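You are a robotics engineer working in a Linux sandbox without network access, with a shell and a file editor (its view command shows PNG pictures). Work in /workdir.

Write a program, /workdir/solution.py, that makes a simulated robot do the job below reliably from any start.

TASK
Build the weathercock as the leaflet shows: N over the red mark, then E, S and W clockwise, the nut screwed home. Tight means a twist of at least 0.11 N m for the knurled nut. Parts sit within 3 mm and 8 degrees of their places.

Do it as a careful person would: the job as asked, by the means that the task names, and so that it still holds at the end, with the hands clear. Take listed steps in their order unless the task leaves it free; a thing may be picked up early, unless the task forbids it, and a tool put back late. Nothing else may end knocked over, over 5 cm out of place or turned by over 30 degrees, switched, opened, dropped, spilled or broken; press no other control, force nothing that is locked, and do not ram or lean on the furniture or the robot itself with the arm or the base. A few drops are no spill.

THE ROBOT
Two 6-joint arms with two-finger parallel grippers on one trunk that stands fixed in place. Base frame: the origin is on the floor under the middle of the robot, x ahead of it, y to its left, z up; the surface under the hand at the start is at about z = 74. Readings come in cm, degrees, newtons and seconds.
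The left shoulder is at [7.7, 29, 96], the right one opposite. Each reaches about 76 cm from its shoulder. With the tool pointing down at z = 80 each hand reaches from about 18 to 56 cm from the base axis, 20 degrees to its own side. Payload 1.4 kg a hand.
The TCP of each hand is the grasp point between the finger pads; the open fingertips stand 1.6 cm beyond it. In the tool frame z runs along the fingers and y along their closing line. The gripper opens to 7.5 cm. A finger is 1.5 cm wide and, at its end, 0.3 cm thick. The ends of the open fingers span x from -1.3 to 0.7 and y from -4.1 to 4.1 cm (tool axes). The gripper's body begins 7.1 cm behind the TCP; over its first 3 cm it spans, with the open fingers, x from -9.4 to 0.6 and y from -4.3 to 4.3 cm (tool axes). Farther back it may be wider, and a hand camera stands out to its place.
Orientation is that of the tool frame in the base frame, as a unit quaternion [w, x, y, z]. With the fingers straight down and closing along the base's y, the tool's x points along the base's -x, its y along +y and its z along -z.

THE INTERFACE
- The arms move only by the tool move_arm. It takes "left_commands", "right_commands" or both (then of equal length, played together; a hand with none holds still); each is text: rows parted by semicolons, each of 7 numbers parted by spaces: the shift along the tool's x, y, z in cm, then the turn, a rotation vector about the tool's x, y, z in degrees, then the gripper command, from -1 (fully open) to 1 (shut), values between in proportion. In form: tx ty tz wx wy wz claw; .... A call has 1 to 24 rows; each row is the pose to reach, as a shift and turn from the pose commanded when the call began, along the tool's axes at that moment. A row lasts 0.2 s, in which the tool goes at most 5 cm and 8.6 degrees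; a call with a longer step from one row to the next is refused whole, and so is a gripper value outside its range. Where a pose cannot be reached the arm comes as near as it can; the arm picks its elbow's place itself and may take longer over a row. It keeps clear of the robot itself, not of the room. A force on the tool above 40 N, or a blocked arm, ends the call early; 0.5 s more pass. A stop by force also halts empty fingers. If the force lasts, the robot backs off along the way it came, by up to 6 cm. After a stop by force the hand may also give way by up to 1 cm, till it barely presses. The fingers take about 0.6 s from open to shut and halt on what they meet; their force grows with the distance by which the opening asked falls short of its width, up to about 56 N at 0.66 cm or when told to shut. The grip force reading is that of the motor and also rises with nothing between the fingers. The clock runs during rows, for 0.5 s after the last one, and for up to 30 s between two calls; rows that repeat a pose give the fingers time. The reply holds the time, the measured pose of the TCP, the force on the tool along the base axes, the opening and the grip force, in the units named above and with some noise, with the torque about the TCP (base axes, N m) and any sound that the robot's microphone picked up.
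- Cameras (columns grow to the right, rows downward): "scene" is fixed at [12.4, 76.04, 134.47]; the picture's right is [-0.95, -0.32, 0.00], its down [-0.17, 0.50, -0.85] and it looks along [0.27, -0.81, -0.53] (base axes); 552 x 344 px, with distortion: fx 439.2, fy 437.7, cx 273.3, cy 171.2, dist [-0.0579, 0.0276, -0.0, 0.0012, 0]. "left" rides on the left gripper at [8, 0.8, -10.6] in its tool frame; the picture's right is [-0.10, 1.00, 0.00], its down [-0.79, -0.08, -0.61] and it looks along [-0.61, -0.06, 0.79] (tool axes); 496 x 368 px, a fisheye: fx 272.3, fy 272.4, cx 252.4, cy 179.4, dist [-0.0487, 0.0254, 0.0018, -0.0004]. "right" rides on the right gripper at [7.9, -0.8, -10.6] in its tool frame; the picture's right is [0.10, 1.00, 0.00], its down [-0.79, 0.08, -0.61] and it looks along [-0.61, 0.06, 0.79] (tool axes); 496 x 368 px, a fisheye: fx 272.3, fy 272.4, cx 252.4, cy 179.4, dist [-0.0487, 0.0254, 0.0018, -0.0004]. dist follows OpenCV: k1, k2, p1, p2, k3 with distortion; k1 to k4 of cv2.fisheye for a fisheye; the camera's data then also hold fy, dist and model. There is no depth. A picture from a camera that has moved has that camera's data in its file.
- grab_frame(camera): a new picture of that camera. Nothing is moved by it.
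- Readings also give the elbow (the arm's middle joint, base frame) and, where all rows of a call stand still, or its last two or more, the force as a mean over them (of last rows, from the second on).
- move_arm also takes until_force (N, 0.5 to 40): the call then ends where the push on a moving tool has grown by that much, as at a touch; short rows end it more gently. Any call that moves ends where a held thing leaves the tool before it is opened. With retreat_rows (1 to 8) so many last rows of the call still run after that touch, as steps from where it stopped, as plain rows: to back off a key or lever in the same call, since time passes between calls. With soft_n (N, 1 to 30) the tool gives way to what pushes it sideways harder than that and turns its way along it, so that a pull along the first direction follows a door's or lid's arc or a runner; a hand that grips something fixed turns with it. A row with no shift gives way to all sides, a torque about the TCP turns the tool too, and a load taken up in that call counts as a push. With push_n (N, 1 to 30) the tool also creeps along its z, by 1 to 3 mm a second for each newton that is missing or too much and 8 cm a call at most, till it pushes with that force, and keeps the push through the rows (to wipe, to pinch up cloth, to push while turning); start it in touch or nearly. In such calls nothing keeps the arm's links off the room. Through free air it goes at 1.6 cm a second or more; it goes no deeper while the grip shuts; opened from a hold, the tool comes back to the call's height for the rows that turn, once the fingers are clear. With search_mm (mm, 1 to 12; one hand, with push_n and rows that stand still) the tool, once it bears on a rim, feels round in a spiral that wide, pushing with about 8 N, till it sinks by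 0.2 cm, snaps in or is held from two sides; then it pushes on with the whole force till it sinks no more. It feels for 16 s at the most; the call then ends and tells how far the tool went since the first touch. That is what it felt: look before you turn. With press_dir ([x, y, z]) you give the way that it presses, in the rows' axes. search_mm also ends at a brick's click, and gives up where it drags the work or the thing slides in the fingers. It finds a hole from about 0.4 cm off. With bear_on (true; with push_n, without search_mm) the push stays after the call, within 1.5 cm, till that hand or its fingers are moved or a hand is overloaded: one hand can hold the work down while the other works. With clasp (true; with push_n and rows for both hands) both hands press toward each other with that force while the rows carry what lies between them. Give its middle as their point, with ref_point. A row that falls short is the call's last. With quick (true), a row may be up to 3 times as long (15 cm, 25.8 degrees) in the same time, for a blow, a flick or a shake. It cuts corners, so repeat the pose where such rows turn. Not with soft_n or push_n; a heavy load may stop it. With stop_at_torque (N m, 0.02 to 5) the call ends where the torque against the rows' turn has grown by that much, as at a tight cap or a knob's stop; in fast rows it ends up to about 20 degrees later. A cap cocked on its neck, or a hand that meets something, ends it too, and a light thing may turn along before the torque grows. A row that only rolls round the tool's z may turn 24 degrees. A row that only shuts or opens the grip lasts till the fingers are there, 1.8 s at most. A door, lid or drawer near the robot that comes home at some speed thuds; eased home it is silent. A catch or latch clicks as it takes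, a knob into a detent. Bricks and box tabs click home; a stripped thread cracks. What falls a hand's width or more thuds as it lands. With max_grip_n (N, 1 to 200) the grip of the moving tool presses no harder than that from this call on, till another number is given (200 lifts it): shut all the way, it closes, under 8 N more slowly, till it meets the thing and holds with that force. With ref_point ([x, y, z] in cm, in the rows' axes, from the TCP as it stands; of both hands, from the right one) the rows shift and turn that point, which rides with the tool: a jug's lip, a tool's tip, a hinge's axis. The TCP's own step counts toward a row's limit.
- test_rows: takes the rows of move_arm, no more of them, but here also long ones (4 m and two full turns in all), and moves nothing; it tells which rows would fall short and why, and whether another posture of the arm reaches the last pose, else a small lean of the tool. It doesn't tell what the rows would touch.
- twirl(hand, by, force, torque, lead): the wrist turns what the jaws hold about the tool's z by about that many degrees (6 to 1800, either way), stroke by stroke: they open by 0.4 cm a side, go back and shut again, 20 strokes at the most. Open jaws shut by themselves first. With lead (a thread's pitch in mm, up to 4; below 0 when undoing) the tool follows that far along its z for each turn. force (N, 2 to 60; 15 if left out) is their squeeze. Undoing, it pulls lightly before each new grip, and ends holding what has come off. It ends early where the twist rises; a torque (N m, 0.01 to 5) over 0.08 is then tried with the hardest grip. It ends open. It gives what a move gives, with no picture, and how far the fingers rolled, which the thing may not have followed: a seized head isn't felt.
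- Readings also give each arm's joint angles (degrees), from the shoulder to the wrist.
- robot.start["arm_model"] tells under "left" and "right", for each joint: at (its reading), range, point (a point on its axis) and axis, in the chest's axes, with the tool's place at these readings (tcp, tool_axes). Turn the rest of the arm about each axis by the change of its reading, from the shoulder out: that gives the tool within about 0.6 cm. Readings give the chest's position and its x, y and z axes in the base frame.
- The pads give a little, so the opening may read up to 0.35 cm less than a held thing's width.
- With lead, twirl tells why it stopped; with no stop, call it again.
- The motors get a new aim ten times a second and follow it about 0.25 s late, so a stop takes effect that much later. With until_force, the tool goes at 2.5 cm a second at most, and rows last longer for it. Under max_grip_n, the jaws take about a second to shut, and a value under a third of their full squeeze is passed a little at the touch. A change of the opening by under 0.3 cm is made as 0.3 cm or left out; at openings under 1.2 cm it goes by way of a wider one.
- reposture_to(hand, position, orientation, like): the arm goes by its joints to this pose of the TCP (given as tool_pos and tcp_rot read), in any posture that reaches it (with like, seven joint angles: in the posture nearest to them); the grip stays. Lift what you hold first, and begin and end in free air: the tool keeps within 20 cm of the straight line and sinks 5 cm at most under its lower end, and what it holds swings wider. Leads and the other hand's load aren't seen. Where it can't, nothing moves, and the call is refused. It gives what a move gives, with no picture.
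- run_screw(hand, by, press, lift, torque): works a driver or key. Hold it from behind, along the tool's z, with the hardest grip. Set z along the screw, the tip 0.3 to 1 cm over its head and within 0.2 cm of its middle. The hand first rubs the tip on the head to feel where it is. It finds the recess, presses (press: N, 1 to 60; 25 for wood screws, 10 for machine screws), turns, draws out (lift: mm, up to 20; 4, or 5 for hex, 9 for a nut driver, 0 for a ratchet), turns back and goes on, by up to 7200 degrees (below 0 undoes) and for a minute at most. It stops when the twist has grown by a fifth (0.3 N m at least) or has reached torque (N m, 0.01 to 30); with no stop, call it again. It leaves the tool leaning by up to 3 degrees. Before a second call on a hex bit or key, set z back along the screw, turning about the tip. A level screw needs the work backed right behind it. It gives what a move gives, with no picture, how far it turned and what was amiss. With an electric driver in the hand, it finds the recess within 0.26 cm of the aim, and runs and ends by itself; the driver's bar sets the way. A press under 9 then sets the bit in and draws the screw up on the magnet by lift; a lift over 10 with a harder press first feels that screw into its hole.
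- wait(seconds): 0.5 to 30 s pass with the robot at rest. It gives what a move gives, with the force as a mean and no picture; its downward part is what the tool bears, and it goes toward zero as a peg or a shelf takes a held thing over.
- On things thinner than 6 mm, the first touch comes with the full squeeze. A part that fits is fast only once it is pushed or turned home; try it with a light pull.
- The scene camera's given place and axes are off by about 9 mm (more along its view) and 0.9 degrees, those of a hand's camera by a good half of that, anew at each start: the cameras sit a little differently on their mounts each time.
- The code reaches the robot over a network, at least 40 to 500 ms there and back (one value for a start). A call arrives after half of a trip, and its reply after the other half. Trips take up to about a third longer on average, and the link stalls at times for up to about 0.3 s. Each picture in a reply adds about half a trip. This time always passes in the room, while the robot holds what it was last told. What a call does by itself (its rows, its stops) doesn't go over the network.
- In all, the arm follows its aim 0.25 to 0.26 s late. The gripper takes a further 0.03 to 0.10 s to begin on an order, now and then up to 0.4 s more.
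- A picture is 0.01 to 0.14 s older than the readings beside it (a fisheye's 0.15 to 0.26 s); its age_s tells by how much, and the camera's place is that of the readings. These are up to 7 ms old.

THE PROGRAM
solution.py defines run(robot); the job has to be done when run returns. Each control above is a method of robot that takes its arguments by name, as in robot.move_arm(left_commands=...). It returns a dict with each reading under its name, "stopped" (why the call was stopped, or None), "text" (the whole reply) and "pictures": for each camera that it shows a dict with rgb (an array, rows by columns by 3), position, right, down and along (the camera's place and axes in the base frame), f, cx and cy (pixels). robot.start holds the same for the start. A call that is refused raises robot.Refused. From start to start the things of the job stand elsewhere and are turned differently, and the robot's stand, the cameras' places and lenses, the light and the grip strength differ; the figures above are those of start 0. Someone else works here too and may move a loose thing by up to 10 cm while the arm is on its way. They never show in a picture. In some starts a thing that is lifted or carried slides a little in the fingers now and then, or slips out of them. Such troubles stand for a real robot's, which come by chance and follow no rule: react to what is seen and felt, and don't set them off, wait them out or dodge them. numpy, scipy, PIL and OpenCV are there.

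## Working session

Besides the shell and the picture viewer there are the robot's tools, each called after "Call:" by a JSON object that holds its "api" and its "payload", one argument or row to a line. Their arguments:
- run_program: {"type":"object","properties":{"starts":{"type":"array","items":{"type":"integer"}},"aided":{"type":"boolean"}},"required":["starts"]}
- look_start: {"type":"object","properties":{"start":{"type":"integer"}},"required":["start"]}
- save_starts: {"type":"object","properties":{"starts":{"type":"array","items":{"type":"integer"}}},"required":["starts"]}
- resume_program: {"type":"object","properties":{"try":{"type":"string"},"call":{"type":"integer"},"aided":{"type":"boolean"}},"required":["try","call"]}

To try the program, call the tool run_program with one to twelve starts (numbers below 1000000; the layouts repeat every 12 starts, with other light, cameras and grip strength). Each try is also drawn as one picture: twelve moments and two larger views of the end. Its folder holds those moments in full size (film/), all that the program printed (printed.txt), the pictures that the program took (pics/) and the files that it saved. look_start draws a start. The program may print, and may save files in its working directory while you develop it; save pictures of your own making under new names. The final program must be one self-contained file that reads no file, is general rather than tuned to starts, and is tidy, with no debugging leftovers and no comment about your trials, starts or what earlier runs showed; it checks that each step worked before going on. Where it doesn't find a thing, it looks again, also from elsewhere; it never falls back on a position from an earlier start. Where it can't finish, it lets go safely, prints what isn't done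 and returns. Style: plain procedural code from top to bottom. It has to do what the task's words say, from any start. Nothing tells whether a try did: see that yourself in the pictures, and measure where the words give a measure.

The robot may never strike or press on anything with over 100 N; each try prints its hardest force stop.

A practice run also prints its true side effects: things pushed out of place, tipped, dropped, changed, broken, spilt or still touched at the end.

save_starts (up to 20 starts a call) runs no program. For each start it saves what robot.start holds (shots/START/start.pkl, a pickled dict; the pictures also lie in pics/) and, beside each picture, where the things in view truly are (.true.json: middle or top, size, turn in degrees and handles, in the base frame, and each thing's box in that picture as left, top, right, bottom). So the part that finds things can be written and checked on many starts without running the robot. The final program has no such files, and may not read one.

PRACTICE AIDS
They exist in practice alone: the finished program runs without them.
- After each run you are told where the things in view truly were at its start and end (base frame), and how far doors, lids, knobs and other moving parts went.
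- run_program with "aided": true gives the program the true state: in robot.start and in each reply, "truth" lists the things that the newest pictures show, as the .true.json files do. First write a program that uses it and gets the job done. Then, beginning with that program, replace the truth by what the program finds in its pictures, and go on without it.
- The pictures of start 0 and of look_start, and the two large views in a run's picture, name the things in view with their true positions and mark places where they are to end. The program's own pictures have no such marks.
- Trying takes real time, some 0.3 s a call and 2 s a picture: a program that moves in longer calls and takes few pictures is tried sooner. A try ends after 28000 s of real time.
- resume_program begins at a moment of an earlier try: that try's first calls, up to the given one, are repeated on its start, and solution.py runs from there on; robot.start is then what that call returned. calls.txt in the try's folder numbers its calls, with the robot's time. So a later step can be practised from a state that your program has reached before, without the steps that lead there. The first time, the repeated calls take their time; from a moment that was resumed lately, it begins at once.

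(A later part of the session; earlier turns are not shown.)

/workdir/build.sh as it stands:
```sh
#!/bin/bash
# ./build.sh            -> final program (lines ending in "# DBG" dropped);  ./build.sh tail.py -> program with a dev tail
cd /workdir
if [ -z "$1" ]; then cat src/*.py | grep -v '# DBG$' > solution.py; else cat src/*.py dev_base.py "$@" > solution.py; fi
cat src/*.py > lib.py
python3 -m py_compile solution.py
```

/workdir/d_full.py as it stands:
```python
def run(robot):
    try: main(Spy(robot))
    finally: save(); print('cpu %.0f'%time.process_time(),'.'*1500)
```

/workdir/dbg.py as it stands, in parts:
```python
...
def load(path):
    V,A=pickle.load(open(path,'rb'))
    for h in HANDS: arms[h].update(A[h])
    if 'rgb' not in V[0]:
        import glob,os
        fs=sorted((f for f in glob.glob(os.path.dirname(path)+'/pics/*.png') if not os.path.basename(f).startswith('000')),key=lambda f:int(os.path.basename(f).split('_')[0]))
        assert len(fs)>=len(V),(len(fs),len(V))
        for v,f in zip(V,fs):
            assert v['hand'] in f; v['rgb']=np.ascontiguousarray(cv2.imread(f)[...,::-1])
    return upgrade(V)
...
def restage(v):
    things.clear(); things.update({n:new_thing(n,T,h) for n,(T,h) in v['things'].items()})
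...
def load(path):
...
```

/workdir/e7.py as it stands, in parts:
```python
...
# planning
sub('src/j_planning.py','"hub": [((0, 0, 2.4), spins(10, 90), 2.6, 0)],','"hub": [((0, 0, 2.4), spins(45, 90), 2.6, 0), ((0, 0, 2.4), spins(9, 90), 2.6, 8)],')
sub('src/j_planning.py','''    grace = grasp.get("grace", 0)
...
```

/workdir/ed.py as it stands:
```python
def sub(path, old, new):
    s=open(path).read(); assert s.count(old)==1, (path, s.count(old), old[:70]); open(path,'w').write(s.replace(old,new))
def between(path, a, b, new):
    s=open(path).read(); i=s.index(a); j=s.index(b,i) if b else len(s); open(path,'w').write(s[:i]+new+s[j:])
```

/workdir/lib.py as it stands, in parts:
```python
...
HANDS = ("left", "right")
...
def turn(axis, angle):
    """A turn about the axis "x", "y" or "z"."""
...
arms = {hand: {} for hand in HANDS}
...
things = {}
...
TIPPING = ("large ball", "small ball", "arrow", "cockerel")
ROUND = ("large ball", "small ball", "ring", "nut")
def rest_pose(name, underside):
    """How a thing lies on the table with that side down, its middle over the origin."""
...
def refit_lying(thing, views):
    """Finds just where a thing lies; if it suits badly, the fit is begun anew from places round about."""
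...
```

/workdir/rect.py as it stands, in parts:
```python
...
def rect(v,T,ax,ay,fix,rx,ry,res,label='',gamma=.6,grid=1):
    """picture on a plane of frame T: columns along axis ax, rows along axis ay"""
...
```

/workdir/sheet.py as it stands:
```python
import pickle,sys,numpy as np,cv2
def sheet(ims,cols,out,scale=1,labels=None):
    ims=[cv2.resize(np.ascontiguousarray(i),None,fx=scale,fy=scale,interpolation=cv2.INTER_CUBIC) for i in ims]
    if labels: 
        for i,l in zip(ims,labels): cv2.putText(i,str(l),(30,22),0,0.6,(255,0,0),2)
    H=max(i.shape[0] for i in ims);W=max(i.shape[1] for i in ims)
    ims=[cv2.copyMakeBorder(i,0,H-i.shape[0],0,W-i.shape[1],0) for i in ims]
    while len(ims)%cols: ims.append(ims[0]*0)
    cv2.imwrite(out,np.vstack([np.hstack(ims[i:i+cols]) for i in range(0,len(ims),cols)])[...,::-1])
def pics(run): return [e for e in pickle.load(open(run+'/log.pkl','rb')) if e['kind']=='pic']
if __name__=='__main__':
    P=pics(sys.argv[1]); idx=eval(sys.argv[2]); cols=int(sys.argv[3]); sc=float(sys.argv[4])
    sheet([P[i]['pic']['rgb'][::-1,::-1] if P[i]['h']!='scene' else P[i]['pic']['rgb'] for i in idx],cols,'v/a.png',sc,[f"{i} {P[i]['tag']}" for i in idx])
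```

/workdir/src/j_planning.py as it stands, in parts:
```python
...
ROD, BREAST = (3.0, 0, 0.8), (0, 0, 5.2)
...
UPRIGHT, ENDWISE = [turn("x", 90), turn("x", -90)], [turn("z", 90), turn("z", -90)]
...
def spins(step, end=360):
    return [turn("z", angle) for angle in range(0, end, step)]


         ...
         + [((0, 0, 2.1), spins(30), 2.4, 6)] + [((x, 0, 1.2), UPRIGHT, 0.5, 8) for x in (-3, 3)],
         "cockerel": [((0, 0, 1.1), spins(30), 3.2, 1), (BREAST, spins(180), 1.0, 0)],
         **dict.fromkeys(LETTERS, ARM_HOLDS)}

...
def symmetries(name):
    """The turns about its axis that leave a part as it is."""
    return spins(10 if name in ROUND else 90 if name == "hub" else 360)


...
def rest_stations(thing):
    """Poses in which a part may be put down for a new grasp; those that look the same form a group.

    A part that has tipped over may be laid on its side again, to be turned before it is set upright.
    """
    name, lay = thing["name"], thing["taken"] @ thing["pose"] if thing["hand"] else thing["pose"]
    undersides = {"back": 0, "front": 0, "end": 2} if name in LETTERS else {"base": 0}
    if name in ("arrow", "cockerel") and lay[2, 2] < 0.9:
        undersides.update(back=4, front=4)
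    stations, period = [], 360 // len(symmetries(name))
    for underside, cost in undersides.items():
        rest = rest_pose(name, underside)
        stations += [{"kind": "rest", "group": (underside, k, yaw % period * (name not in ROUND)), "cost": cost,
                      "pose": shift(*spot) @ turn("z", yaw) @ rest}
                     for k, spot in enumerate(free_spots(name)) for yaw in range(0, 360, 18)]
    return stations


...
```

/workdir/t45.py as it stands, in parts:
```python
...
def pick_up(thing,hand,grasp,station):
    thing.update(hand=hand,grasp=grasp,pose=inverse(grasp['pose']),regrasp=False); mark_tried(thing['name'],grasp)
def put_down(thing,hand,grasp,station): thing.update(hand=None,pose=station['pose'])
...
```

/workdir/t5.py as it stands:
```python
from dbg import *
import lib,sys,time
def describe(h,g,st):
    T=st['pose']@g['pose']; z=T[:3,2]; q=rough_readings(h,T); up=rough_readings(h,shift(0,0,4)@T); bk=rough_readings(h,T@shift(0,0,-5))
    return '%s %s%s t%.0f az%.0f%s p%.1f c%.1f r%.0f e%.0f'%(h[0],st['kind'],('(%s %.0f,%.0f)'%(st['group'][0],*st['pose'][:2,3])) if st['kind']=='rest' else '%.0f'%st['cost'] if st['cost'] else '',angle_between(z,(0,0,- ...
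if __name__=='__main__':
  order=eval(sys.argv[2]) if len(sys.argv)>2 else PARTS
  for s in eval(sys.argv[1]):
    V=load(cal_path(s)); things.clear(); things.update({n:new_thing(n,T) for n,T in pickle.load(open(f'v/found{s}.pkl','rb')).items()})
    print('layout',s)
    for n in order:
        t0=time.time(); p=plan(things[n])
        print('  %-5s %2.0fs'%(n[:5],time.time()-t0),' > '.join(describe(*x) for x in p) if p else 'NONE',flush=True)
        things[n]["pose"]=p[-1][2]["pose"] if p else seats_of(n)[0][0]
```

View /workdir/v/a.png

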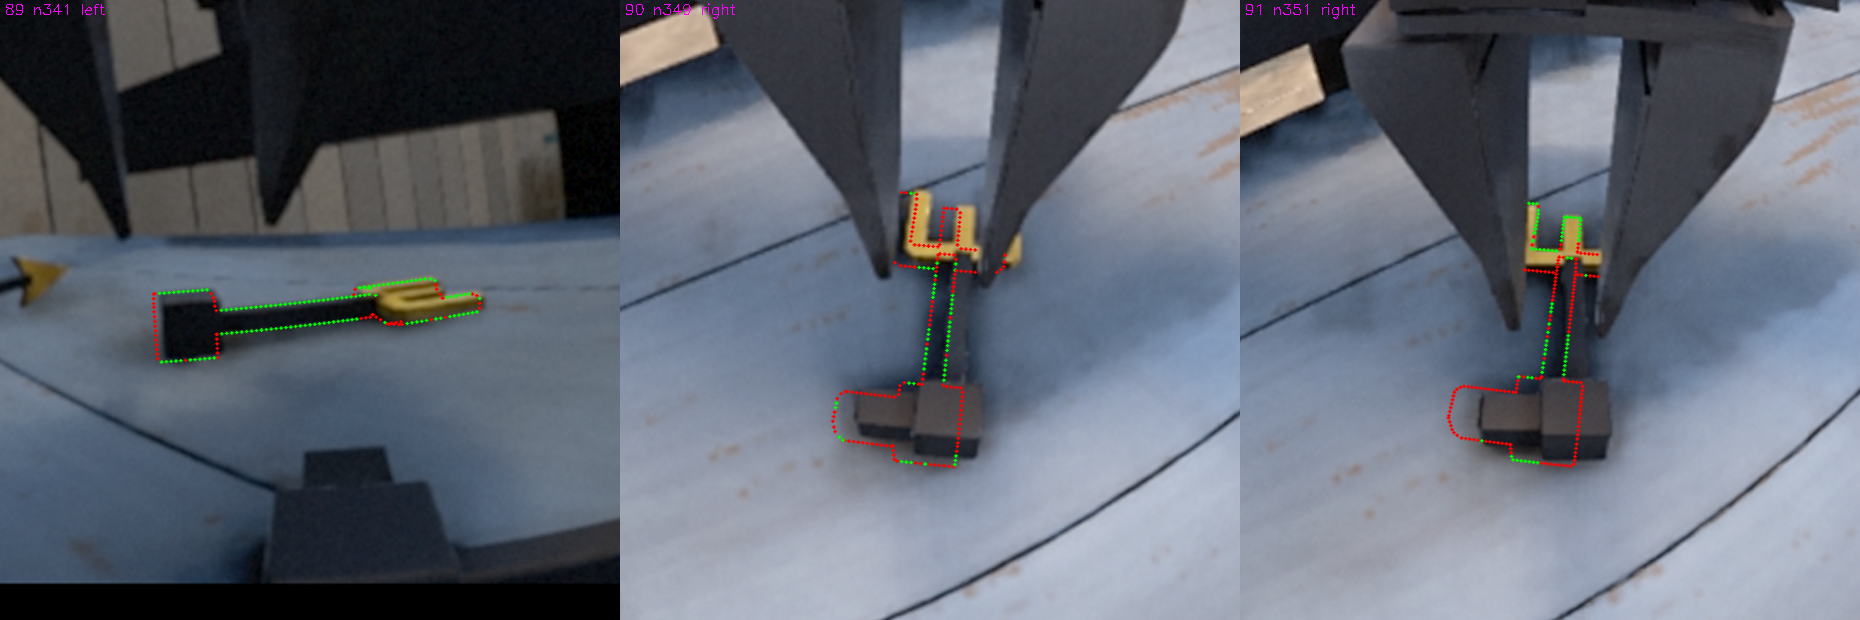

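```bash
cd /workdir && ls runs/033_start40/pics | head -20; ls runs/033_start40/pics | wc -l; python3 - <<'EOF'
from ed import *
sub('dbg.py',"for v,f in zip(V,fs):","for v,f in zip(V,fs[-len(V):] if 'cp' in os.environ else fs):")
EOF
cat > t60.py <<'EOF'
from dbg import *
from rect import rect
V=load('runs/033_start40/views.pkl')
print([(v['n'],v['hand']) for v in V])
ims=[]
for n in (4,6,29,31):
    v=next(v for v in V if v['n']>=n); restage(v); t=things['cockerel']
    for hh in HANDS: arms[hh]['stance']=v['stances'][hh]
    refit_lying(t,[v]); side=np.sign(t['pose'][2,1])*.5
    im=rect(v,t['pose'],0,2,side,(-7,6),(-1,11.5),.02,str(n))
    for p in t['shape']['pieces'][1:-1]:
        q=p[p[:,1]>0][:,[0,2]]; cv2.polylines(im,[((q-(-7,-1))/.02).astype(np.int32)],True,(0,0,255),1,cv2.LINE_AA)
    ims.append(im[::-1].copy())
sheet(ims,2,'v/a.png')
EOF
cp=1 python3 t60.py
```

```text
1224_right.json
1224_right.png
1229_left.json
1229_left.png
1231_left.json
1231_left.png
1236_left.json
1236_left.png
1240_left.json
1240_left.png
1248_left.json
1248_left.png
1254_right.json
1254_right.png
1256_right.json
1256_right.png
1261_right.json
1261_right.png
1266_left.json
1266_left.png
30
[(4, 'left'), (6, 'left'), (11, 'left'), (15, 'left'), (23, 'left'), (29, 'right'), (31, 'right'), (36, 'right'), (41, 'left'), (42, 'right'), (49, 'left'), (50, 'right'), (54, 'left'), (55, 'right')]
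```

View /workdir/v/a.png

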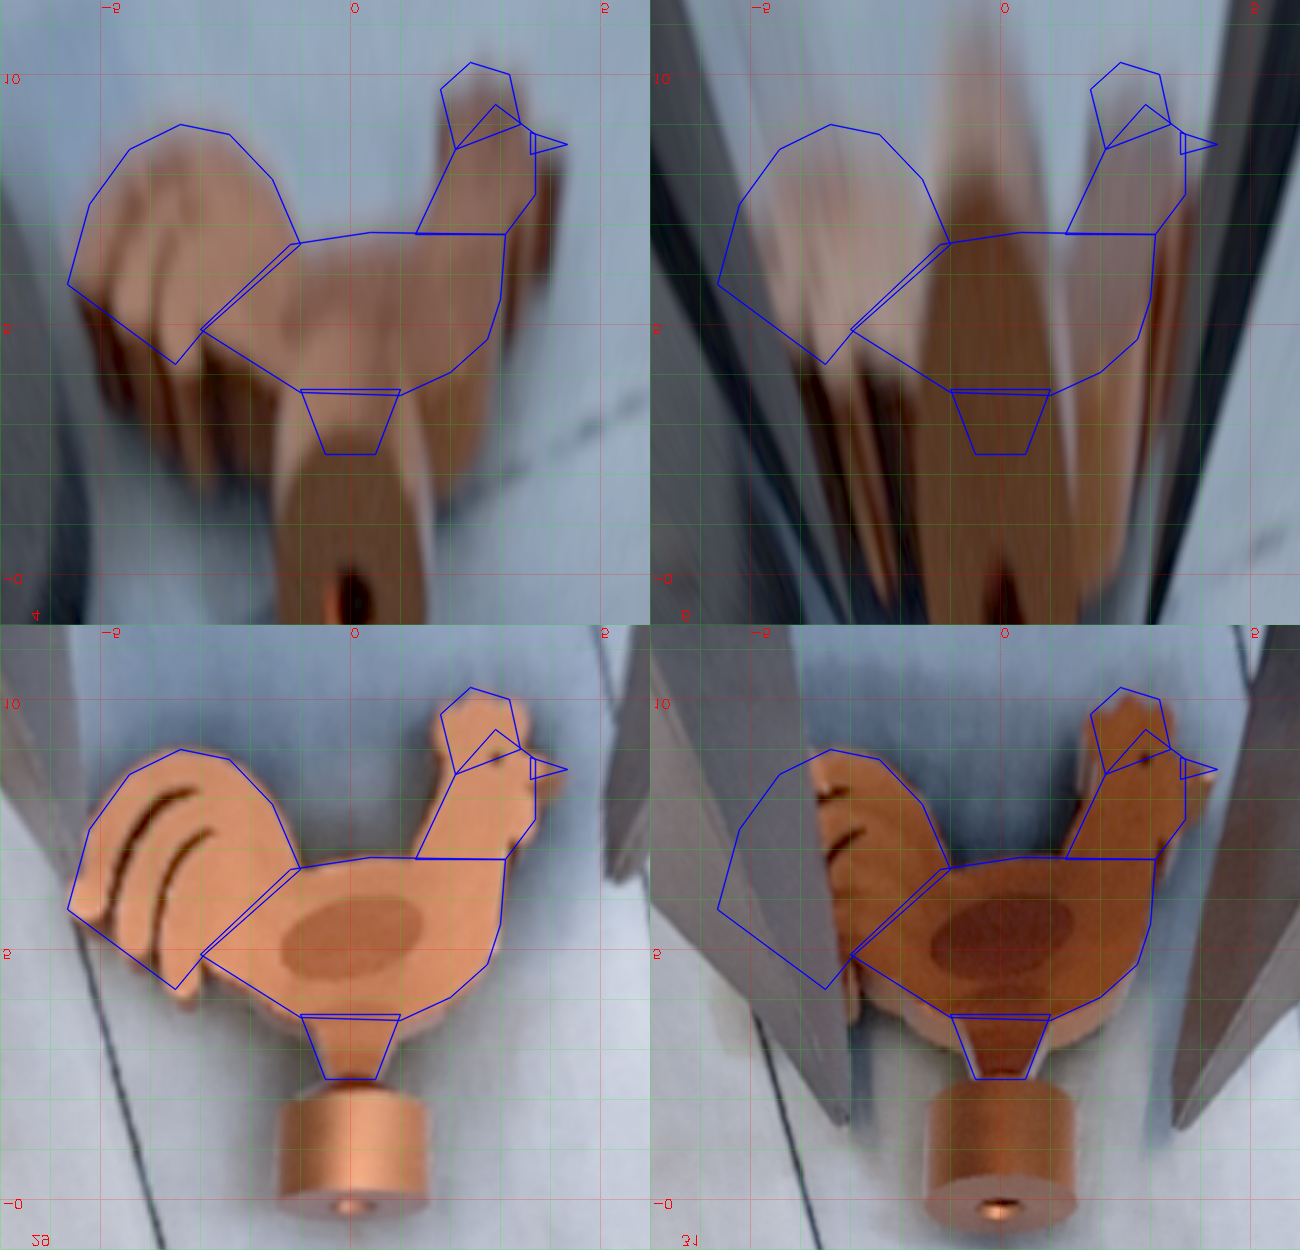

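```bash
cd /workdir && python3 - <<'EOF'
from ed import *
p='src/j_planning.py'
sub(p,'''         "cockerel": [((0, 0, 1.1), spins(30), 3.2, 1), (BREAST, spins(180), 1.0, 0)],
''','''         "cockerel": [((0, 0, 1.1), spins(30), 3.2, 1), (BREAST, spins(180), 1.0, 0),
                      ((2.4, 0, 7.2), [turn("y", 30) @ axis for axis in ENDWISE], 1.8, 16),
                      ((-3.3, 0, 6.7), [turn("y", -52) @ axis for axis in ENDWISE], 4.2, 16)],
''')
sub(p,'''    if name in ("arrow", "cockerel") and lay[2, 2] < 0.9:
        undersides.update(back=4, front=4)
    stations, period = [], 360 // len(symmetries(name))
    for underside, cost in undersides.items():
        rest = rest_pose(name, underside)
        stations += [{"kind": "rest", "group": (underside, k, yaw % period * (name not in ROUND)), "cost": cost,
''','''    if name in TIPPING and lay[2, 2] < 0.9:
        undersides.update({"end": 4} if name in ROUND else {"back": 4, "front": 4})
    stations = []
    for underside, cost in undersides.items():
        rest, period = rest_pose(name, underside), 90 if name == "hub" else 1 if name in ROUND and not cost else 360
        stations += [{"kind": "rest", "group": (underside, k, yaw % period), "cost": cost,
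''')
EOF
./build.sh d_full.py
(NEAR=1 timeout 570 python3 t56.py cockerel back,front 24 2 "[1,5,7,8,12,19,20,21]" > a.txt 2>&1 &) ; NEAR=1 timeout 400 python3 t56.py "small ball" base,back 18 2 "[0,2,4,7,12,15,16]" > b.txt 2>&1; sleep 60; cut -c1-250 a.txt b.txt
```

```text
1 L1 front (59,-12) y246 d14 FAILED the hands cannot handle the cockerel where it lies 18s
cockerel
5 L5 back (56,0) y232 d14 ok picks 2 seatcost 30 40s
cockerel r start t52 az85 p-3.3 c19.0 r19 e41 > r rest(back 40,-11) t52 az69 p-3.3 c19.0 r41 e119 > r rest(back 40,-11) t14 az-63^ p1.1 c1.2 r38 e78 > r seat30 t84 az48 p1.1 c1.2 r32 e66
cockerel r rest(back 40,-11) t52 az69 p-3.3 c23.0 r41 e119 > r rest(back 40,-11) t14 az-63^ p1.1 c1.2 r38 e78 > r seat30 t84 az48 p1.1 c1.2 r32 e66
cockerel r start t14 az-63^ p1.1 c1.2 r38 e78 > r seat30 t84 az48 p1.1 c1.2 r32 e66
cockerel r seat30 t84 az48 p1.1 c5.2 r32 e66
7 L7 back (55,-12) y221 d13 FAILED the hands cannot handle the cockerel where it lies 21s
cockerel
8 L8 front (48,12) y36 d13 ok picks 1 seatcost 0 12s
cockerel l start t36 az-7 p-3.3 c19.0 r51 e105 > l seat t72 az-5^ p-3.3 c19.0 r10 e96
cockerel l seat t72 az-5^ p-3.3 c23.0 r10 e96
12 L0 back (40,-4) y223 d13 ok picks 1 seatcost 30 16s
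cockerel r start t6 az-49 p-3.3 c19.0 r22 e45 > r seat30 t91 az46 p-3.3 c19.0 r22 e105
cockerel r seat30 t91 az46 p-3.3 c23.0 r22 e105
19 L7 back (56,-14) y312 d14 FAILED the hands cannot handle the cockerel where it lies 16s
cockerel
20 L8 back (58,15) y352 d15 FAILED the hands cannot handle the cockerel where it lies 12s
cockerel
21 L9 front (49,-1) y146 d13 ok picks 1 seatcost 0 11s
cockerel r start t5 az19 p-3.3 c19.0 r22 e46 > r seat t94 az25 p-3.3 c19.0 r37 e76
cockerel r seat t94 az25 p-3.3 c23.0 r37 e76
bad 4
0 L0 back (50,-16) y33 d11 FAILED the hands cannot handle the small ball where it lies 18s
small ball
2 L2 back (44,-7) y202 d11 ok picks 2 seatcost 0 14s
small ball r start t11 az112^ p1.6 c0.0 r27 e67 > r rest(end 39,-13) t11 az144^ p1.6 c0.0 r38 e76 > l rest(end 39,-13) t53 az-36 p1.6 c3.0 r46 e96 > l seat t44 az30^ p1.6 c3.0 r13 e42
small ball r rest(end 39,-14) t11 az126^ p1.6 c4.0 r42 e85 > l rest(end 39,-14) t53 az-54 p1.6 c3.0 r47 e98 > l seat t44 az30^ p1.6 c3.0 r13 e42
small ball r start t27 az-54^ p1.6 c0.2 r41 e89 > r seat t70 az50 p1.6 c0.2 r46 e98
small ball r seat t70 az20 p1.6 c4.2 r45 e99
4 L4 back (59,-15) y246 d14 ok picks 2 seatcost 0 18s
small ball r start t22 az3 p1.6 c0.2 r21 e42 > r rest(end 40,-8) t19 az-18 p1.6 c0.2 r45 e92 > l rest(end 40,-8) t57 az-18 p1.6 c0.8 r44 e102 > l rest(base 38,12) t40 az54^ p1.6 c0.8 r40 e82 > r rest(base 38,12) t54 az54 p1.6 c0.2 r47 e98 > r seat t5
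small ball r rest(end 40,-8) t19 az-18 p1.6 c4.2 r45 e92 > l rest(end 40,-8) t57 az-18 p1.6 c0.8 r44 e102 > l rest(base 38,12) t40 az54^ p1.6 c0.8 r40 e82 > r rest(base 38,12) t54 az54 p1.6 c0.2 r47 e98 > r seat t54 az43 p1.6 c0.2 r42 e84
small ball r start t37 az-33^ p1.6 c0.2 r7 e100 > r seat t62 az53 p1.6 c0.2 r44 e90
small ball r seat t62 az33 p1.6 c4.2 r47 e95
7 L7 back (51,10) y318 d10 FAILED the hands cannot handle the small ball where it lies 32s
small ball
12 L0 back (48,7) y36 d13 ok picks 2 seatcost 0 11s
small ball r start t11 az64 p1.6 c0.2 r11 e20 > r rest(end 42,-21) t5 az-36 p1.6 c0.2 r43 e89 > r rest(end 42,-21) t57 az-36 p1.6 c0.8 r31 e122 > r seat t40 az-32^ p1.6 c0.8 r8 e56
small ball r rest(end 42,-21) t5 az-36 p1.6 c4.2 r43 e89 > r rest(end 42,-21) t57 az-36 p1.6 c0.8 r31 e122 > r seat t40 az-32^ p1.6 c0.8 r8 e56
small ball r start t33 az-53^ p1.6 c0.2 r6 e106 > r seat t66 az48 p1.6 c0.2 r50 e102
small ball r seat t66 az48 p1.6 c4.2 r50 e102
15 L3 back (39,8) y71 d15 ok picks 2 seatcost 0 10s
small ball r start t39 az-19^ p1.6 c0.0 r20 e60 > r rest(end 28,-17) t39 az108^ p1.6 c0.0 r43 e114 > l rest(end 28,-17) t55 az-72 p1.6 c0.8 r47 e106 > l seat t42 az32^ p1.6 c0.8 r14 e46
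small ball r rest(end 28,-17) t39 az108^ p1.6 c4.0 r43 e114 > l rest(end 28,-17) t55 az-72 p1.6 c0.8 r47 e106 > l seat t42 az32^ p1.6 c0.8 r14 e46
small ball r start t17 az-72^ p1.6 c0.0 r51 e106 > r seat t80 az2 p1.6 c0.0 r37 e93
small ball r seat t80 az2 p1.6 c4.0 r37 e93
16 L4 back (51,8) y217 d10 ok picks 2 seatcost 0 23s
small ball l start t50 az-62 p1.6 c3.0 r43 e90 > l rest(end 38,-10) t49 az-72 p1.6 c3.0 r48 e100 > l rest(end 38,-10) t57 az-72 p1.6 c0.8 r49 e107 > l rest(base 38,12) t40 az54^ p1.6 c0.8 r40 e82 > r rest(base 38,12) t54 az54 p1.6 c0.2 r47 e98 > r se
small ball l rest(end 38,-10) t49 az-72 p1.6 c7.0 r48 e100 > l rest(end 38,-10) t57 az-72 p1.6 c4.8 r49 e107 > l rest(base 38,12) t40 az54^ p1.6 c4.8 r40 e82 > r rest(base 38,12) t54 az54 p1.6 c0.2 r47 e98 > r seat t54 az43 p1.6 c0.2 r42 e84
small ball r start t25 az-49^ p1.6 c0.2 r38 e76 > r seat t74 az53 p1.6 c0.2 r44 e101
small ball r seat t74 az53 p1.6 c4.2 r44 e101
bad 2
```

```bash
cd /workdir
./build.sh d_full.py; (timeout 280 python3 t45.py "[0,4,5]" > a.txt 2>&1 &); timeout 280 python3 t45.py "[6,9,10]" > b.txt 2>&1; sleep 20; grep -h "layout\|FAIL\|Error\|cockerel" a.txt b.txt | cut -c1-260
```

```text
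layout 0
layout 6
KeyError: 'taken'
```

```bash
cd /workdir && sed -i "s/regrasp=False); mark_tried/regrasp=False,taken=station['pose']@grasp['pose']); mark_tried/" t45.py; pkill -f t45.py; (timeout 500 python3 t45.py "[0,4,5]" > a.txt 2>&1 &); timeout 500 python3 t45.py "[6,9,10]" > b.txt 2>&1; sleep 40; grep -h "layout\|FAIL\|Error\|cockerel" a.txt b.txt | cut -c1-260
```

```text
layout 0
   19s cockerel r skew17 t33 az-38 p5.2 c0.2 r17 e33 > r rest(base 38,-21) t33 az-54 p5.2 c0.2 r43 e104 > l rest(base 38,-21) t61 az-54 p5.2 c0.0 r39 e82 > l seat t60 az-72 p5.2 c0.0 r28 e51
    2s cockerel l start t61 az-54 p5.2 c0.0 r39 e82 > l seat t60 az-72 p5.2 c0.0 r28 e51
layout 4
   21s cockerel r skew21 t61 az-45 p5.2 c0.0 r14 e31 > r rest(base 28,10) t61 az90 p5.2 c0.0 r45 e116 > r rest(base 28,10) t29 az90 p5.2 c0.0 r41 e84 > r rest(base 38,-21) t29 az-54 p5.2 c0.0 r44 e104 > l rest(base 38,-21) t61 az-54 p5.2 c0.0 r39 e81 > l seat 
    6s cockerel r start t29 az90 p5.2 c0.0 r41 e84 > r rest(base 38,-21) t29 az-54 p5.2 c0.0 r44 e104 > l rest(base 38,-21) t65 az-54 p5.2 c0.2 r41 e86 > l seat t64 az-67 p5.2 c0.2 r33 e63
    1s cockerel l start t65 az-54 p5.2 c0.2 r41 e86 > l seat t64 az-67 p5.2 c0.2 r33 e63
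layout 5
layout 6
   10s cockerel r start t21 az68 p5.2 c0.0 r41 e82 > r rest(base 38,-21) t21 az-54 p5.2 c0.0 r43 e101 > l rest(base 38,-21) t57 az-54 p5.2 c0.0 r37 e77 > l seat t56 az-71 p5.2 c0.0 r33 e62
    1s cockerel l start t57 az-54 p5.2 c0.0 r37 e77 > l seat t56 az-71 p5.2 c0.0 r33 e62
layout 9
   11s cockerel r start t17 az-25 p5.2 c0.0 r45 e113 > r rest(base 38,-21) t17 az-54 p5.2 c0.0 r48 e100 > l rest(base 38,-21) t57 az-54 p5.2 c0.0 r37 e76 > l seat t56 az-69 p5.2 c0.0 r32 e59
    1s cockerel l start t57 az-54 p5.2 c0.0 r37 e76 > l seat t56 az-69 p5.2 c0.0 r32 e59
layout 10
    9s cockerel r start t25 az3 p5.2 c0.0 r45 e91 > r rest(base 38,-21) t25 az-54 p5.2 c0.0 r45 e102 > l rest(base 38,-21) t61 az-54 p5.2 c0.0 r39 e81 > l seat t60 az-69 p5.2 c0.0 r32 e61
    1s cockerel l start t61 az-54 p5.2 c0.0 r39 e81 > l seat t60 az-69 p5.2 c0.0 r32 e61
```

```bash
cd /workdir && cat src/a_geometry.py src/c_camera.py
```

```text
"""Builds the weathercock with two arms that calibrate themselves from their hand cameras.

Lengths are in cm and angles in degrees. A pose is a 4 x 4 matrix in the base frame.
"""
import functools
import itertools
import math

import cv2
import numpy as np
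from scipy import optimize, sparse
from scipy.spatial import ConvexHull
from scipy.spatial.transform import Rotation

TABLE = 74.0
HANDS = ("left", "right")
SIDE = {"left": 1, "right": -1}
OTHER = {"left": "right", "right": "left"}


class Failed(Exception):
    """A step did not work; the text says which and why."""


# ---------------------------------------------------------------- poses

def shift(x=0.0, y=0.0, z=0.0):
    pose = np.eye(4)
    pose[:3, 3] = x, y, z
    return pose


def turn(axis, angle):
    """A turn about the axis "x", "y" or "z"."""
    i, j = {"x": (1, 2), "y": (2, 0), "z": (0, 1)}[axis]
    c, s = math.cos(math.radians(angle)), math.sin(math.radians(angle))
    pose = np.eye(4)
    pose[i, i], pose[i, j], pose[j, i], pose[j, j] = c, -s, s, c
    return pose


def twist(step):
    """The pose of a shift (three numbers) and a rotation vector (three more)."""
    pose = shift(*step[:3])
    pose[:3, :3] = cv2.Rodrigues(np.radians(np.array(step[3:], float)))[0]
    return pose


def untwist(pose):
    return np.r_[pose[:3, 3], Rotation.from_matrix(pose[:3, :3]).as_rotvec(degrees=True)]


def inverse(pose):
    return np.linalg.inv(pose)


def carry(pose, points):
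    return np.asarray(points, float) @ pose[:3, :3].T + pose[:3, 3]


def about(point, move):
    """The move, given in base axes, made about a point."""
    return shift(*point) @ move @ shift(*-np.asarray(point, float))


def length(vectors):
    return np.linalg.norm(vectors, axis=-1)


def unit(vectors):
    return vectors / (length(vectors)[..., None] + 1e-12)


def wrap(angle, period=360.0):
    return (angle + period / 2) % period - period / 2


def heading(vector):
    return math.degrees(math.atan2(vector[1], vector[0]))


def angle_between(a, b):
    return math.degrees(math.acos(np.clip(unit(np.asarray(a, float)) @ unit(np.asarray(b, float)), -1, 1)))


def gap_between(a, b):
    """How far two poses are apart: distance and angle."""
    step = untwist(inverse(a) @ b)
    return length(step[:3]), length(step[3:])


def differ(a, b, distance, angle):
    """Whether two poses are farther apart than a distance or an angle."""
    return max(np.divide(gap_between(a, b), (distance, angle))) > 1


def tool_pose(point, azimuth, tilt, roll=0.0):
    """The tool at a point, its fingers leaning by tilt from straight down toward the azimuth."""
    return shift(*point) @ turn("z", azimuth) @ turn("y", 180 - tilt) @ turn("z", roll)


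# ---------------------------------------------------------------- the arms' kinematics

LOW = np.array([-148.0, -88, 2, -88, 2, -118])
HIGH = np.array([173.0, 118, 175, 88, 178, 118])
UPPER_ARM, FOREARM = 26.4, math.hypot(6, 24.5)
STRAIGHT = math.degrees(math.atan2(6, 24.5))
WRIST_TO_TOOL = shift(4.4, 0, 16.63)
LINK_MASS = np.array([1.4, 1.0, 0.45, 0.4, 0.7])
FLEX = np.array([0, 0.03, 0.07, 0.35, 0.75, 0])
SLACK = np.array([0, 0, 0, 0.12, 0, 0])
arms = {hand: {} for hand in HANDS}


def chain(hand, q):
    """The frames of the six joints and of the tool."""
    s = SIDE[hand]
    frames = [shift(6, 30 * s, 96) @ turn("z", -s * q[0])]
    frames.append(frames[-1] @ shift(2, 0, 0) @ turn("y", q[1]))
    frames.append(frames[-1] @ shift(0, 0, UPPER_ARM) @ turn("y", q[2]))
    frames.append(frames[-1] @ shift(-6, 0, 24.5) @ turn("y", q[3]))
    frames.append(frames[-1] @ shift(0, 0, 7.4) @ turn("x", -s * (q[4] - 90)))
    frames.append(frames[-1] @ turn("z", -s * q[5]))
    frames.append(frames[-1] @ WRIST_TO_TOOL)
    return np.array(frames)


def joint_axes(hand, frames):
    s = SIDE[hand]
    return frames[np.arange(6), :3, [2, 1, 1, 1, 0, 2]] * np.array([-s, 1, 1, 1, -s, -s])[:, None]


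def jacobian(hand, frames, point):
    """Shift of a point on the hand (rows 0 to 2) and its turn (rows 3 to 5) for a degree of each joint."""
    axes = joint_axes(hand, frames)
    return np.vstack([np.radians(np.cross(axes, point - frames[:6, :3, 3])).T, axes.T])


def joints_of(hand, poses):
    """The joint angles that give a tool pose or an array of them; beyond the reach the elbow is stretched."""
    s = SIDE[hand]
    x, y, z = np.moveaxis(poses[..., :3, :] @ np.r_[-WRIST_TO_TOOL[:3, 3], 1] - (6, 30 * s, 96), -1, 0)
    swing = np.arctan2(y, x)
    axes = np.moveaxis((poses[..., 0, :3] + 1j * poses[..., 1, :3]) * np.exp(-1j * swing)[..., None], -1, 0)
    pitch = np.arctan2(axes[2].real, poses[..., 2, 2])
    pitch = pitch + 2 * math.pi * (pitch < -0.5)
    out, up = np.hypot(x, y) - 2 - 7.4 * np.sin(pitch), z - 7.4 * np.cos(pitch)
    bend = np.arccos(np.clip((out ** 2 + up ** 2 - UPPER_ARM ** 2 - FOREARM ** 2) / (2 * UPPER_ARM * FOREARM), -1, 1))
    shoulder = np.arctan2(out, up) - np.arctan2(FOREARM * np.sin(bend), UPPER_ARM + FOREARM * np.cos(bend))
    elbow = bend + math.radians(STRAIGHT)
    yaw = math.pi / 2 + s * np.arcsin(np.clip(axes[2].imag, -1, 1))
    roll = -s * np.arctan2(axes[0].imag, axes[1].imag)
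    return np.degrees(np.stack([-s * swing, shoulder, elbow, pitch - shoulder - elbow, yaw, roll], -1))


def weight_torque(hand, q):
    """The torque of the arm's weight on each joint, in N m."""
    frames = chain(hand, q)
    at = frames[:, :3, 3]
    middles = np.vstack([(at[1:4] + at[2:5]) / 2, at[4], carry(frames[5], [0.5, 0, 7])])
    mass = np.triu(np.ones((6, 5)), -1) * LINK_MASS
    lever = mass @ middles - mass.sum(1)[:, None] * at[:6]
    axes = joint_axes(hand, frames)
    return 0.0981 * (lever[:, 0] * axes[:, 1] - lever[:, 1] * axes[:, 0])


def sag(hand, q):
    """How far the links hang past the motors under their weight."""
    torque = weight_torque(hand, q)
    return arms[hand]["flex"] * torque + arms[hand]["slack"] * np.tanh(torque / 0.03)


def true_chain(hand, q, play=0.0):
    """The frames of the links where they truly are, at the readings q."""
    return arms[hand]["stand"] @ chain(hand, q + arms[hand]["offset"] + sag(hand, q) + play)


def rough_readings(hand, poses):
    """The joint readings for true tool poses, leaving out the sag."""
    return joints_of(hand, inverse(arms[hand]["stand"]) @ poses) - arms[hand]["offset"]


def readings_for(hand, pose):
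    """The joint readings at which the tool truly has the pose."""
    q = rough_readings(hand, pose)
    return q - sag(hand, q) - arms[hand]["stance"]["play"]


def joint_room(hand, q):
    """Degrees left to the nearest joint's end, to the stretched elbow or to the wrist's dead point."""
    stretch = q[..., 2] + min(0, arms[hand]["offset"][2]) - STRAIGHT - 4
    return np.minimum(np.minimum(q - LOW, HIGH - q).min(-1), np.minimum(stretch / 2, 80 - abs(q[..., 4] - 90)))


# ---------------------------------------------------------------- the hand cameras

def take_as_stated(start):
    """Takes the arms to be as drawn, and each hand camera's lens and place to be as the first pictures state."""
    for hand, arm in arms.items():
        arm.update(stand=np.eye(4), offset=np.zeros(6), flex=FLEX.copy(), slack=SLACK.copy())
        picture = start["pictures"][hand]
        camera, given = shift(*picture["position"]), shift(*start[hand + "_tool_pos"])
        camera[:3, :3] = Rotation.from_matrix(np.c_[picture["right"], picture["down"], picture["along"]]).as_matrix()
        given[:3, :3] = Rotation.from_quat(np.roll(start[hand + "_tcp_rot"], -1)).as_matrix()
        arm["mount"] = inverse(given) @ camera
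        arm["lens"] = {"focus": np.array([picture["f"], picture["fy"]]), "size": picture["rgb"].shape[1::-1],
                       "middle": np.array([picture["cx"], picture["cy"]]), "bend": np.array(picture["dist"])}


def bent(lens, angle):
    k, square = lens["bend"].tolist(), angle * angle
    return 1 + square * (k[0] + square * (k[1] + square * (k[2] + square * k[3])))


def to_pixels(lens, points):
    """Where points, given in the camera's frame, show in its picture."""
    out = np.hypot(points[..., 0], points[..., 1]) + 1e-9
    angle = np.arctan2(out, points[..., 2])
    return lens["middle"] + lens["focus"] * points[..., :2] * (angle * bent(lens, angle) / out)[..., None]


def to_rays(lens, pixels):
    flat = (np.asarray(pixels, float) - lens["middle"]) / lens["focus"]
    out = length(flat) + 1e-9
    angle = out
    for _ in range(6):
        angle = out / bent(lens, angle)
    return np.concatenate([flat * (np.sin(angle) / out)[..., None], np.cos(angle)[..., None]], -1)


def project(view, points):
    return to_pixels(view["lens"], carry(inverse(view["camera"]), points))


def cast(view, pixels, height=TABLE):
    """Where the rays through pixels meet a level plane."""
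    rays = to_rays(view["lens"], pixels) @ view["camera"][:3, :3].T
    eye = view["camera"][:3, 3]
    return eye + rays * ((height - eye[2]) / np.minimum(rays[..., 2], -1e-3))[..., None]


def sample(image, pixels):
    """The image's values at an array of pixels, which has two leading axes."""
    return cv2.remap(np.asarray(image, np.float32), np.ascontiguousarray(pixels, np.float32), None, cv2.INTER_LINEAR)


def place_view(view):
    """Works out the arms' links and the view's camera from the readings, with the play that the joints had."""
    for hand, stance in view["stances"].items():
        stance["frames"] = true_chain(hand, stance["q"], stance["play"])
    view["camera"] = view["stances"][view["hand"]]["frames"][6] @ arms[view["hand"]]["mount"]


def stances_now():
    return {hand: arm["stance"] for hand, arm in arms.items()}


def look(hand):
    """A new view from the hand's camera."""
    rgb = link["robot"].grab_frame(camera=hand)["pictures"][hand]["rgb"]
    view = {"hand": hand, "rgb": rgb, "lens": arms[hand]["lens"], "table": arms[hand].get("table"), "stances": stances_now()}
    place_view(view)
    return view
```

```bash
cd /workdir && cat src/h_calibration.py
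```

```text
# ---------------------------------------------------------------- calibration

MAP_CORNER, MAP_STEP, MAP_SIZE = np.array([12.0, -70.0]), 0.125, (1120, 656)
ARM_SPREAD = np.r_[[3.0] * 6, 0.01, 0.02, 0.04, 0.2, 0.3, 0.2, 0.01, 0.01, 0.01, 0.07, 0.07, 0.05, [0.35] * 3, [0.8] * 3]
STAND_SPREAD = np.array([0.001, 0.001, 1.0, 1.0, 1.0, 0.001])
SURVEY = [(29, -14, 116, 48, 100, 7), (67, -11, 144, -10, 142, 108), (1, 46, 41, 73, 94, 100), (3, 3, 140, -11, 30, 111),
          (-70, 4, 125, 76, 40, 57), (23, 44, 40, 75, 88, 4), (43, 42, 47, 60, 91, 12), (55, -6, 146, -10, 148, -84),
          (30, 26, 91, 74, 139, -85), (51, 19, 111, 78, 158, 9), (24, 27, 71, 79, 100, -96), (9, -4, 109, 54, 67, -107),
          (-32, 3, 135, -23, 51, -107)]


def map_points(cells, height=TABLE):
    """The places of cells (column, row) of the table's map."""
    flat = MAP_CORNER + MAP_STEP * np.asarray(cells, float)[..., ::-1]
    return np.concatenate([flat, np.full(flat.shape[:-1] + (1,), height)], -1)


def map_pixels(view, height=TABLE):
    """For each cell of the map its pixel in the view, and whether the view shows it well."""
    points = map_points(np.dstack(np.meshgrid(np.arange(3.5, MAP_SIZE[0], 8), np.arange(3.5, MAP_SIZE[1], 8))), height)
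    rays = points - view["camera"][:3, 3]
    good = ((length(rays) < 65) & (unit(rays)[..., 2] < -0.35)).astype(np.uint8)
    pixels = cv2.resize(project(view, points).astype(np.float32), MAP_SIZE, interpolation=cv2.INTER_LINEAR)
    good = cv2.resize(good, MAP_SIZE, interpolation=cv2.INTER_NEAREST)
    return pixels, (good > 0) & (sample(view["clear"], pixels) > 0.5)


def table_grain(view):
    """The view laid flat on the table: its fine pattern, where that is valid, and where the table is bare."""
    pixels, good = map_pixels(view)
    colour = np.log(cv2.remap(view["rgb"], pixels, None, cv2.INTER_CUBIC).astype(np.float32) + 12)
    smooth = cv2.blur(colour, (7, 7))
    usual = np.median(smooth[good][::7], 0) if good.any() else np.zeros(3)
    off = smooth - usual.astype(np.float32)
    foreign = (abs(off[..., 0] - off[..., 2]) > 0.25) | (abs(off[..., 1]) > 0.6)
    grain = colour[..., 0] - cv2.blur(cv2.blur(colour[..., 0], (13, 13)), (13, 13))
    return (grain, cv2.erode(good.astype(np.uint8), np.ones((25, 25), np.uint8), borderValue=0) > 0,
            cv2.dilate(foreign.astype(np.uint8), np.ones((27, 27), np.uint8)) == 0)


def grain_spots(grain, good, bare, lines):
    """The most telling spot in each patch of the map, and how well it is fixed in each direction.

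    Plain lines count only if asked for and only on the bare table.
    """
    smooth = cv2.GaussianBlur(grain, (0, 0), 1)
    along_x, along_y = np.gradient(smooth)
    xx, xy, yy = (cv2.GaussianBlur(product, (0, 0), 4) for product in (along_x ** 2, along_x * along_y, along_y ** 2))
    mean, half = (xx + yy) / 2, np.hypot((xx - yy) / 2, xy)
    worth = good * np.where(bare & lines, mean - 0.9 * half, (mean - half) * (half < 0.8 * mean))
    spots = []
    for top, left in itertools.product(range(0, MAP_SIZE[1], 28), range(0, MAP_SIZE[0], 28)):
        _, best, _, (x, y) = cv2.minMaxLoc(worth[top:top + 28, left:left + 28])
        if best > 1e-5:
            x, y = x + left, y + top
            patch = np.stack([part[max(0, y - 10):y + 11, max(0, x - 10):x + 11].ravel() for part in (along_x, along_y)])
            strength, ways = np.linalg.eigh(patch @ patch.T)
            share = strength[0] / strength[1]
            spots.append((x, y, ways.T * [[math.sqrt(share) * (share > 0.08)], [1]]))
    return spots


def best_match(patch, window, firm):
    """How far from the window's middle the patch fits, or None if no place stands out."""
    scores = cv2.matchTemplate(window, patch, cv2.TM_CCOEFF_NORMED)
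    half = len(scores) // 2
    if not firm[0].any():
        sideways = np.tensordot([-firm[1, 1], firm[1, 0]], np.mgrid[-half:half + 1, -half:half + 1], 1)
        scores[abs(sideways) > 1.5] -= 1
    _, best, _, (x, y) = cv2.minMaxLoc(scores)
    if best < 0.75 or min(x, y) < 1 or max(x, y) > 2 * half - 1:
        return None
    scores[max(0, y - 3):y + 4, max(0, x - 3):x + 4] = -1
    if scores.max() > best - 0.08:
        return None
    found = window[y:y + 21, x:x + 21]
    patch, found = ((part - part.mean()) / part.std() for part in (patch, found))
    slopes = np.stack([part.ravel() for part in np.gradient((patch + found) / 2)], 1)
    normal = slopes.T @ slopes
    fine = np.linalg.solve(normal + 0.01 * np.trace(normal) * np.eye(2), slopes.T @ (patch - found).ravel())
    return np.array([x, y]) - half + np.clip(fine[::-1], -1, 1)


def match_grain(views, search, across):
    """Pairs of pixels in two views that show the same spot on the table or on a thing that lies there."""
    flats = [table_grain(view) for view in views]
    reach, matches, bare_spots = 10 + search, {}, []
    for i, (grain, good, bare) in enumerate(flats):
        for x, y, firm in grain_spots(grain, good, bare, search < 12):
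            if min(x, y, MAP_SIZE[0] - 1 - x, MAP_SIZE[1] - 1 - y) < reach:
                continue
            bare_spots.append(bare[y, x])
            for j, (other, other_good, _) in enumerate(flats):
                if j != i and other_good[y, x] and (across or views[j]["hand"] == views[i]["hand"]):
                    off = best_match(grain[y - 10:y + 11, x - 10:x + 11],
                                     other[y - reach:y + reach + 1, x - reach:x + reach + 1], firm)
                    if off is not None and other_good[y + round(off[1]), x + round(off[0])]:
                        matches.setdefault((i, j), []).append(((x, y), (x, y) + off, len(bare_spots) - 1, firm))
    for (i, j), found in matches.items():
        first, second, spot, firm = (np.array(column) for column in zip(*found))
        matches[i, j] = project(views[i], map_points(first)), project(views[j], map_points(second)), spot, firm
    return matches, np.array(bare_spots)


def spot_moves(view, pixels, heights):
    """The spots behind pixels, and how they move with the camera's shift and turn."""
    spots = cast(view, pixels, TABLE + heights)
    rays = spots - view["camera"][:3, 3]
    flat = np.eye(3)[:2] - (rays[:, :2] / rays[:, 2:])[:, :, None] * [0, 0, 1]
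    return spots[:, :2], np.concatenate([flat, np.radians(np.cross(rays[:, None], flat))], 2)


def calibration_moves(views):
    """How each camera moves with its arm's 24 constants, with the robot's stand and with the play of its joints."""
    moves = np.zeros((6 * len(views), 54 + 6 * len(views)))
    for i, view in enumerate(views):
        hand, eye, rows = view["hand"], view["camera"][:3, 3], slice(6 * i, 6 * i + 6)
        stance = view["stances"][hand]
        joints, torque = jacobian(hand, stance["frames"], eye), weight_torque(hand, stance["q"])
        first = 24 * HANDS.index(hand)
        moves[rows, first:first + 24] = np.hstack([joints, joints * torque, joints * np.tanh(torque / 0.03),
                                                   np.kron(np.eye(2), view["camera"][:3, :3])])
        moves[rows, 48:54] = np.eye(6)
        moves[6 * i:6 * i + 3, 51:54] = np.radians(np.cross(np.eye(3), eye - (0, 0, TABLE))).T
        moves[rows, 54 + 6 * i:60 + 6 * i] = joints
    return moves


def adjust(views, matches, bare, state, coarse):
    """Fits the arms' constants so that the matched spots fall together; gives the share of them that does."""
    spread = np.r_[ARM_SPREAD, ARM_SPREAD, STAND_SPREAD, np.tile(JOINT_PLAY, len(views))]
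    heights, count = np.zeros(len(bare)), 6 * len(views)
    for scale in np.r_[np.geomspace(coarse, 0.04, 12), [0.04] * 4]:
        normal, pull, misses = np.zeros((count, count)), np.zeros(count), []
        coupling = np.zeros((len(bare), count))
        own = np.where(bare, 1 / scale ** 2 / (1 + (heights / 0.15) ** 2) ** 2, 0) + 0.2
        own_pull = -own * heights
        for (i, j), (first, second, spot, firm) in matches.items():
            a, a_moves = spot_moves(views[i], first, heights[spot])
            b, b_moves = spot_moves(views[j], second, heights[spot])
            miss = firm @ (a - b)[:, :, None]
            misses.append(length(miss[:, :, 0]))
            weight = (1 / (1 + (misses[-1] / scale) ** 2) / (2 * scale))[:, None, None]
            miss, moves = weight * miss, weight * firm @ np.concatenate([a_moves, -b_moves], 2)
            lift = -moves[:, :, 2:3] - moves[:, :, 8:9]
            index = np.r_[6 * i:6 * i + 6, 6 * j:6 * j + 6]
            normal[np.ix_(index, index)] += np.einsum("nka,nkb->ab", moves, moves)
            pull[index] -= (moves * miss).sum((0, 1))
            coupling[np.ix_(spot, index)] += (lift * moves).sum(1)
            own[spot] += (lift ** 2).sum((1, 2))
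            own_pull[spot] -= (lift * miss).sum((1, 2))
        normal -= coupling.T / own @ coupling
        pull -= coupling.T @ (own_pull / own)
        moves = calibration_moves(views)
        step = np.linalg.solve(moves.T @ normal @ moves + np.diag(spread ** -2), moves.T @ pull - state / spread ** 2)
        heights = np.clip(heights + (own_pull - coupling @ (moves @ step)) / own, -3, 10)
        state += step
        for arm, change in zip(arms.values(), step[:48].reshape(2, 4, 6)):
            arm["offset"] += change[0]
            arm["flex"] += change[1]
            arm["slack"] += change[2]
            arm["mount"] = arm["mount"] @ twist(change[3])
            arm["stand"] = about((0, 0, TABLE), twist(step[48:54])) @ arm["stand"]
        for view, play in zip(views, state[54:].reshape(-1, 6)):
            view["stances"][view["hand"]]["play"] = play
            place_view(view)
    return np.mean(np.concatenate(misses) < 0.06)


def clear_pixels(view):
    """A mask of the pixels that the robot itself does not cover."""
    columns, rows = view["lens"]["size"]
    rays = to_rays(view["lens"], np.dstack(np.meshgrid(np.arange(1.5, columns, 4), np.arange(1.5, rows, 4))))
    reach, _ = first_hits(robot_pieces(view["stances"]), view["camera"][:3, 3], carry(view["camera"], 30 * rays.reshape(-1, 3)))
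    clear = np.isinf(reach).reshape(rays.shape[:2]) & (rays[..., 2] > 0.5)
    return cv2.erode(cv2.resize(clear.astype(np.uint8), (columns, rows)), np.ones((13, 13), np.uint8))


def table_colour(view):
    """The usual colour of the table in a view from high above it."""
    pixels = project(view, map_points(np.dstack(np.meshgrid(np.arange(100, 1020, 8), np.arange(80, 520, 8)))))
    return np.median(sample(view["rgb"], pixels)[in_picture(view, pixels) & (sample(view["clear"], pixels) > 0.5)], 0)


def align_fingers(hand, views):
    """The table cannot tell a turn of the last joint from one of the camera about it; the fingers' outline can."""
    fingers = {**new_thing("nut", np.eye(4), hand), "shape": fingers_shape(arms[hand]["gap"]), "pivot": -WRIST_TO_TOOL[:3, 3]}
    fit([loosen(fingers, 0, (0, 0, 2))], [view for view in views if view["hand"] == hand], play=False)
    arms[hand]["offset"][5] -= SIDE[hand] * untwist(fingers["pose"])[5]
    arms[hand]["mount"] = inverse(fingers["pose"]) @ arms[hand]["mount"]


def look_round(scatter=0.0):
    """Views of the whole table from many postures, high above anything on it; scatter varies the postures."""
    things["unknown"] = new_thing("unknown", shift(0, 0, TABLE))
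    views = []
    try:
        for hand in HANDS:
            park(OTHER[hand])
            for usual in SURVEY:
                q = usual + scatter * chance.uniform(-1, 1, 6)
                safe = joint_room(hand, q) > 5 and clearance(hand, q, obstacles_for(hand)) > MARGIN
                travel(hand, q if safe else np.array(usual, float))
                views.append(look(hand))
                views[-1]["clear"] = clear_pixels(views[-1])
                views[-1]["table"] = table_colour(views[-1])
            arms[hand]["table"] = np.median([view["table"] for view in views if view["hand"] == hand], 0)
    finally:
        del things["unknown"]
    return views


def calibrate(views):
    """Works out from views of the table where the hands and their cameras truly are."""
    state = np.zeros(54 + 6 * len(views))
    for search, across, coarse in ((24, False, 3), (32, True, 3), (10, True, 0.3)):
        share = adjust(views, *match_grain(views, search, across), state, coarse)
    if share < 0.4:
        raise Failed("the views of the table do not agree, so the arms are not calibrated")
    for hand in HANDS:
        align_fingers(hand, views)
        take_stance(hand, np.zeros(6))
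    for view in views:
        place_view(view)
    link["calibrated"] = True
```

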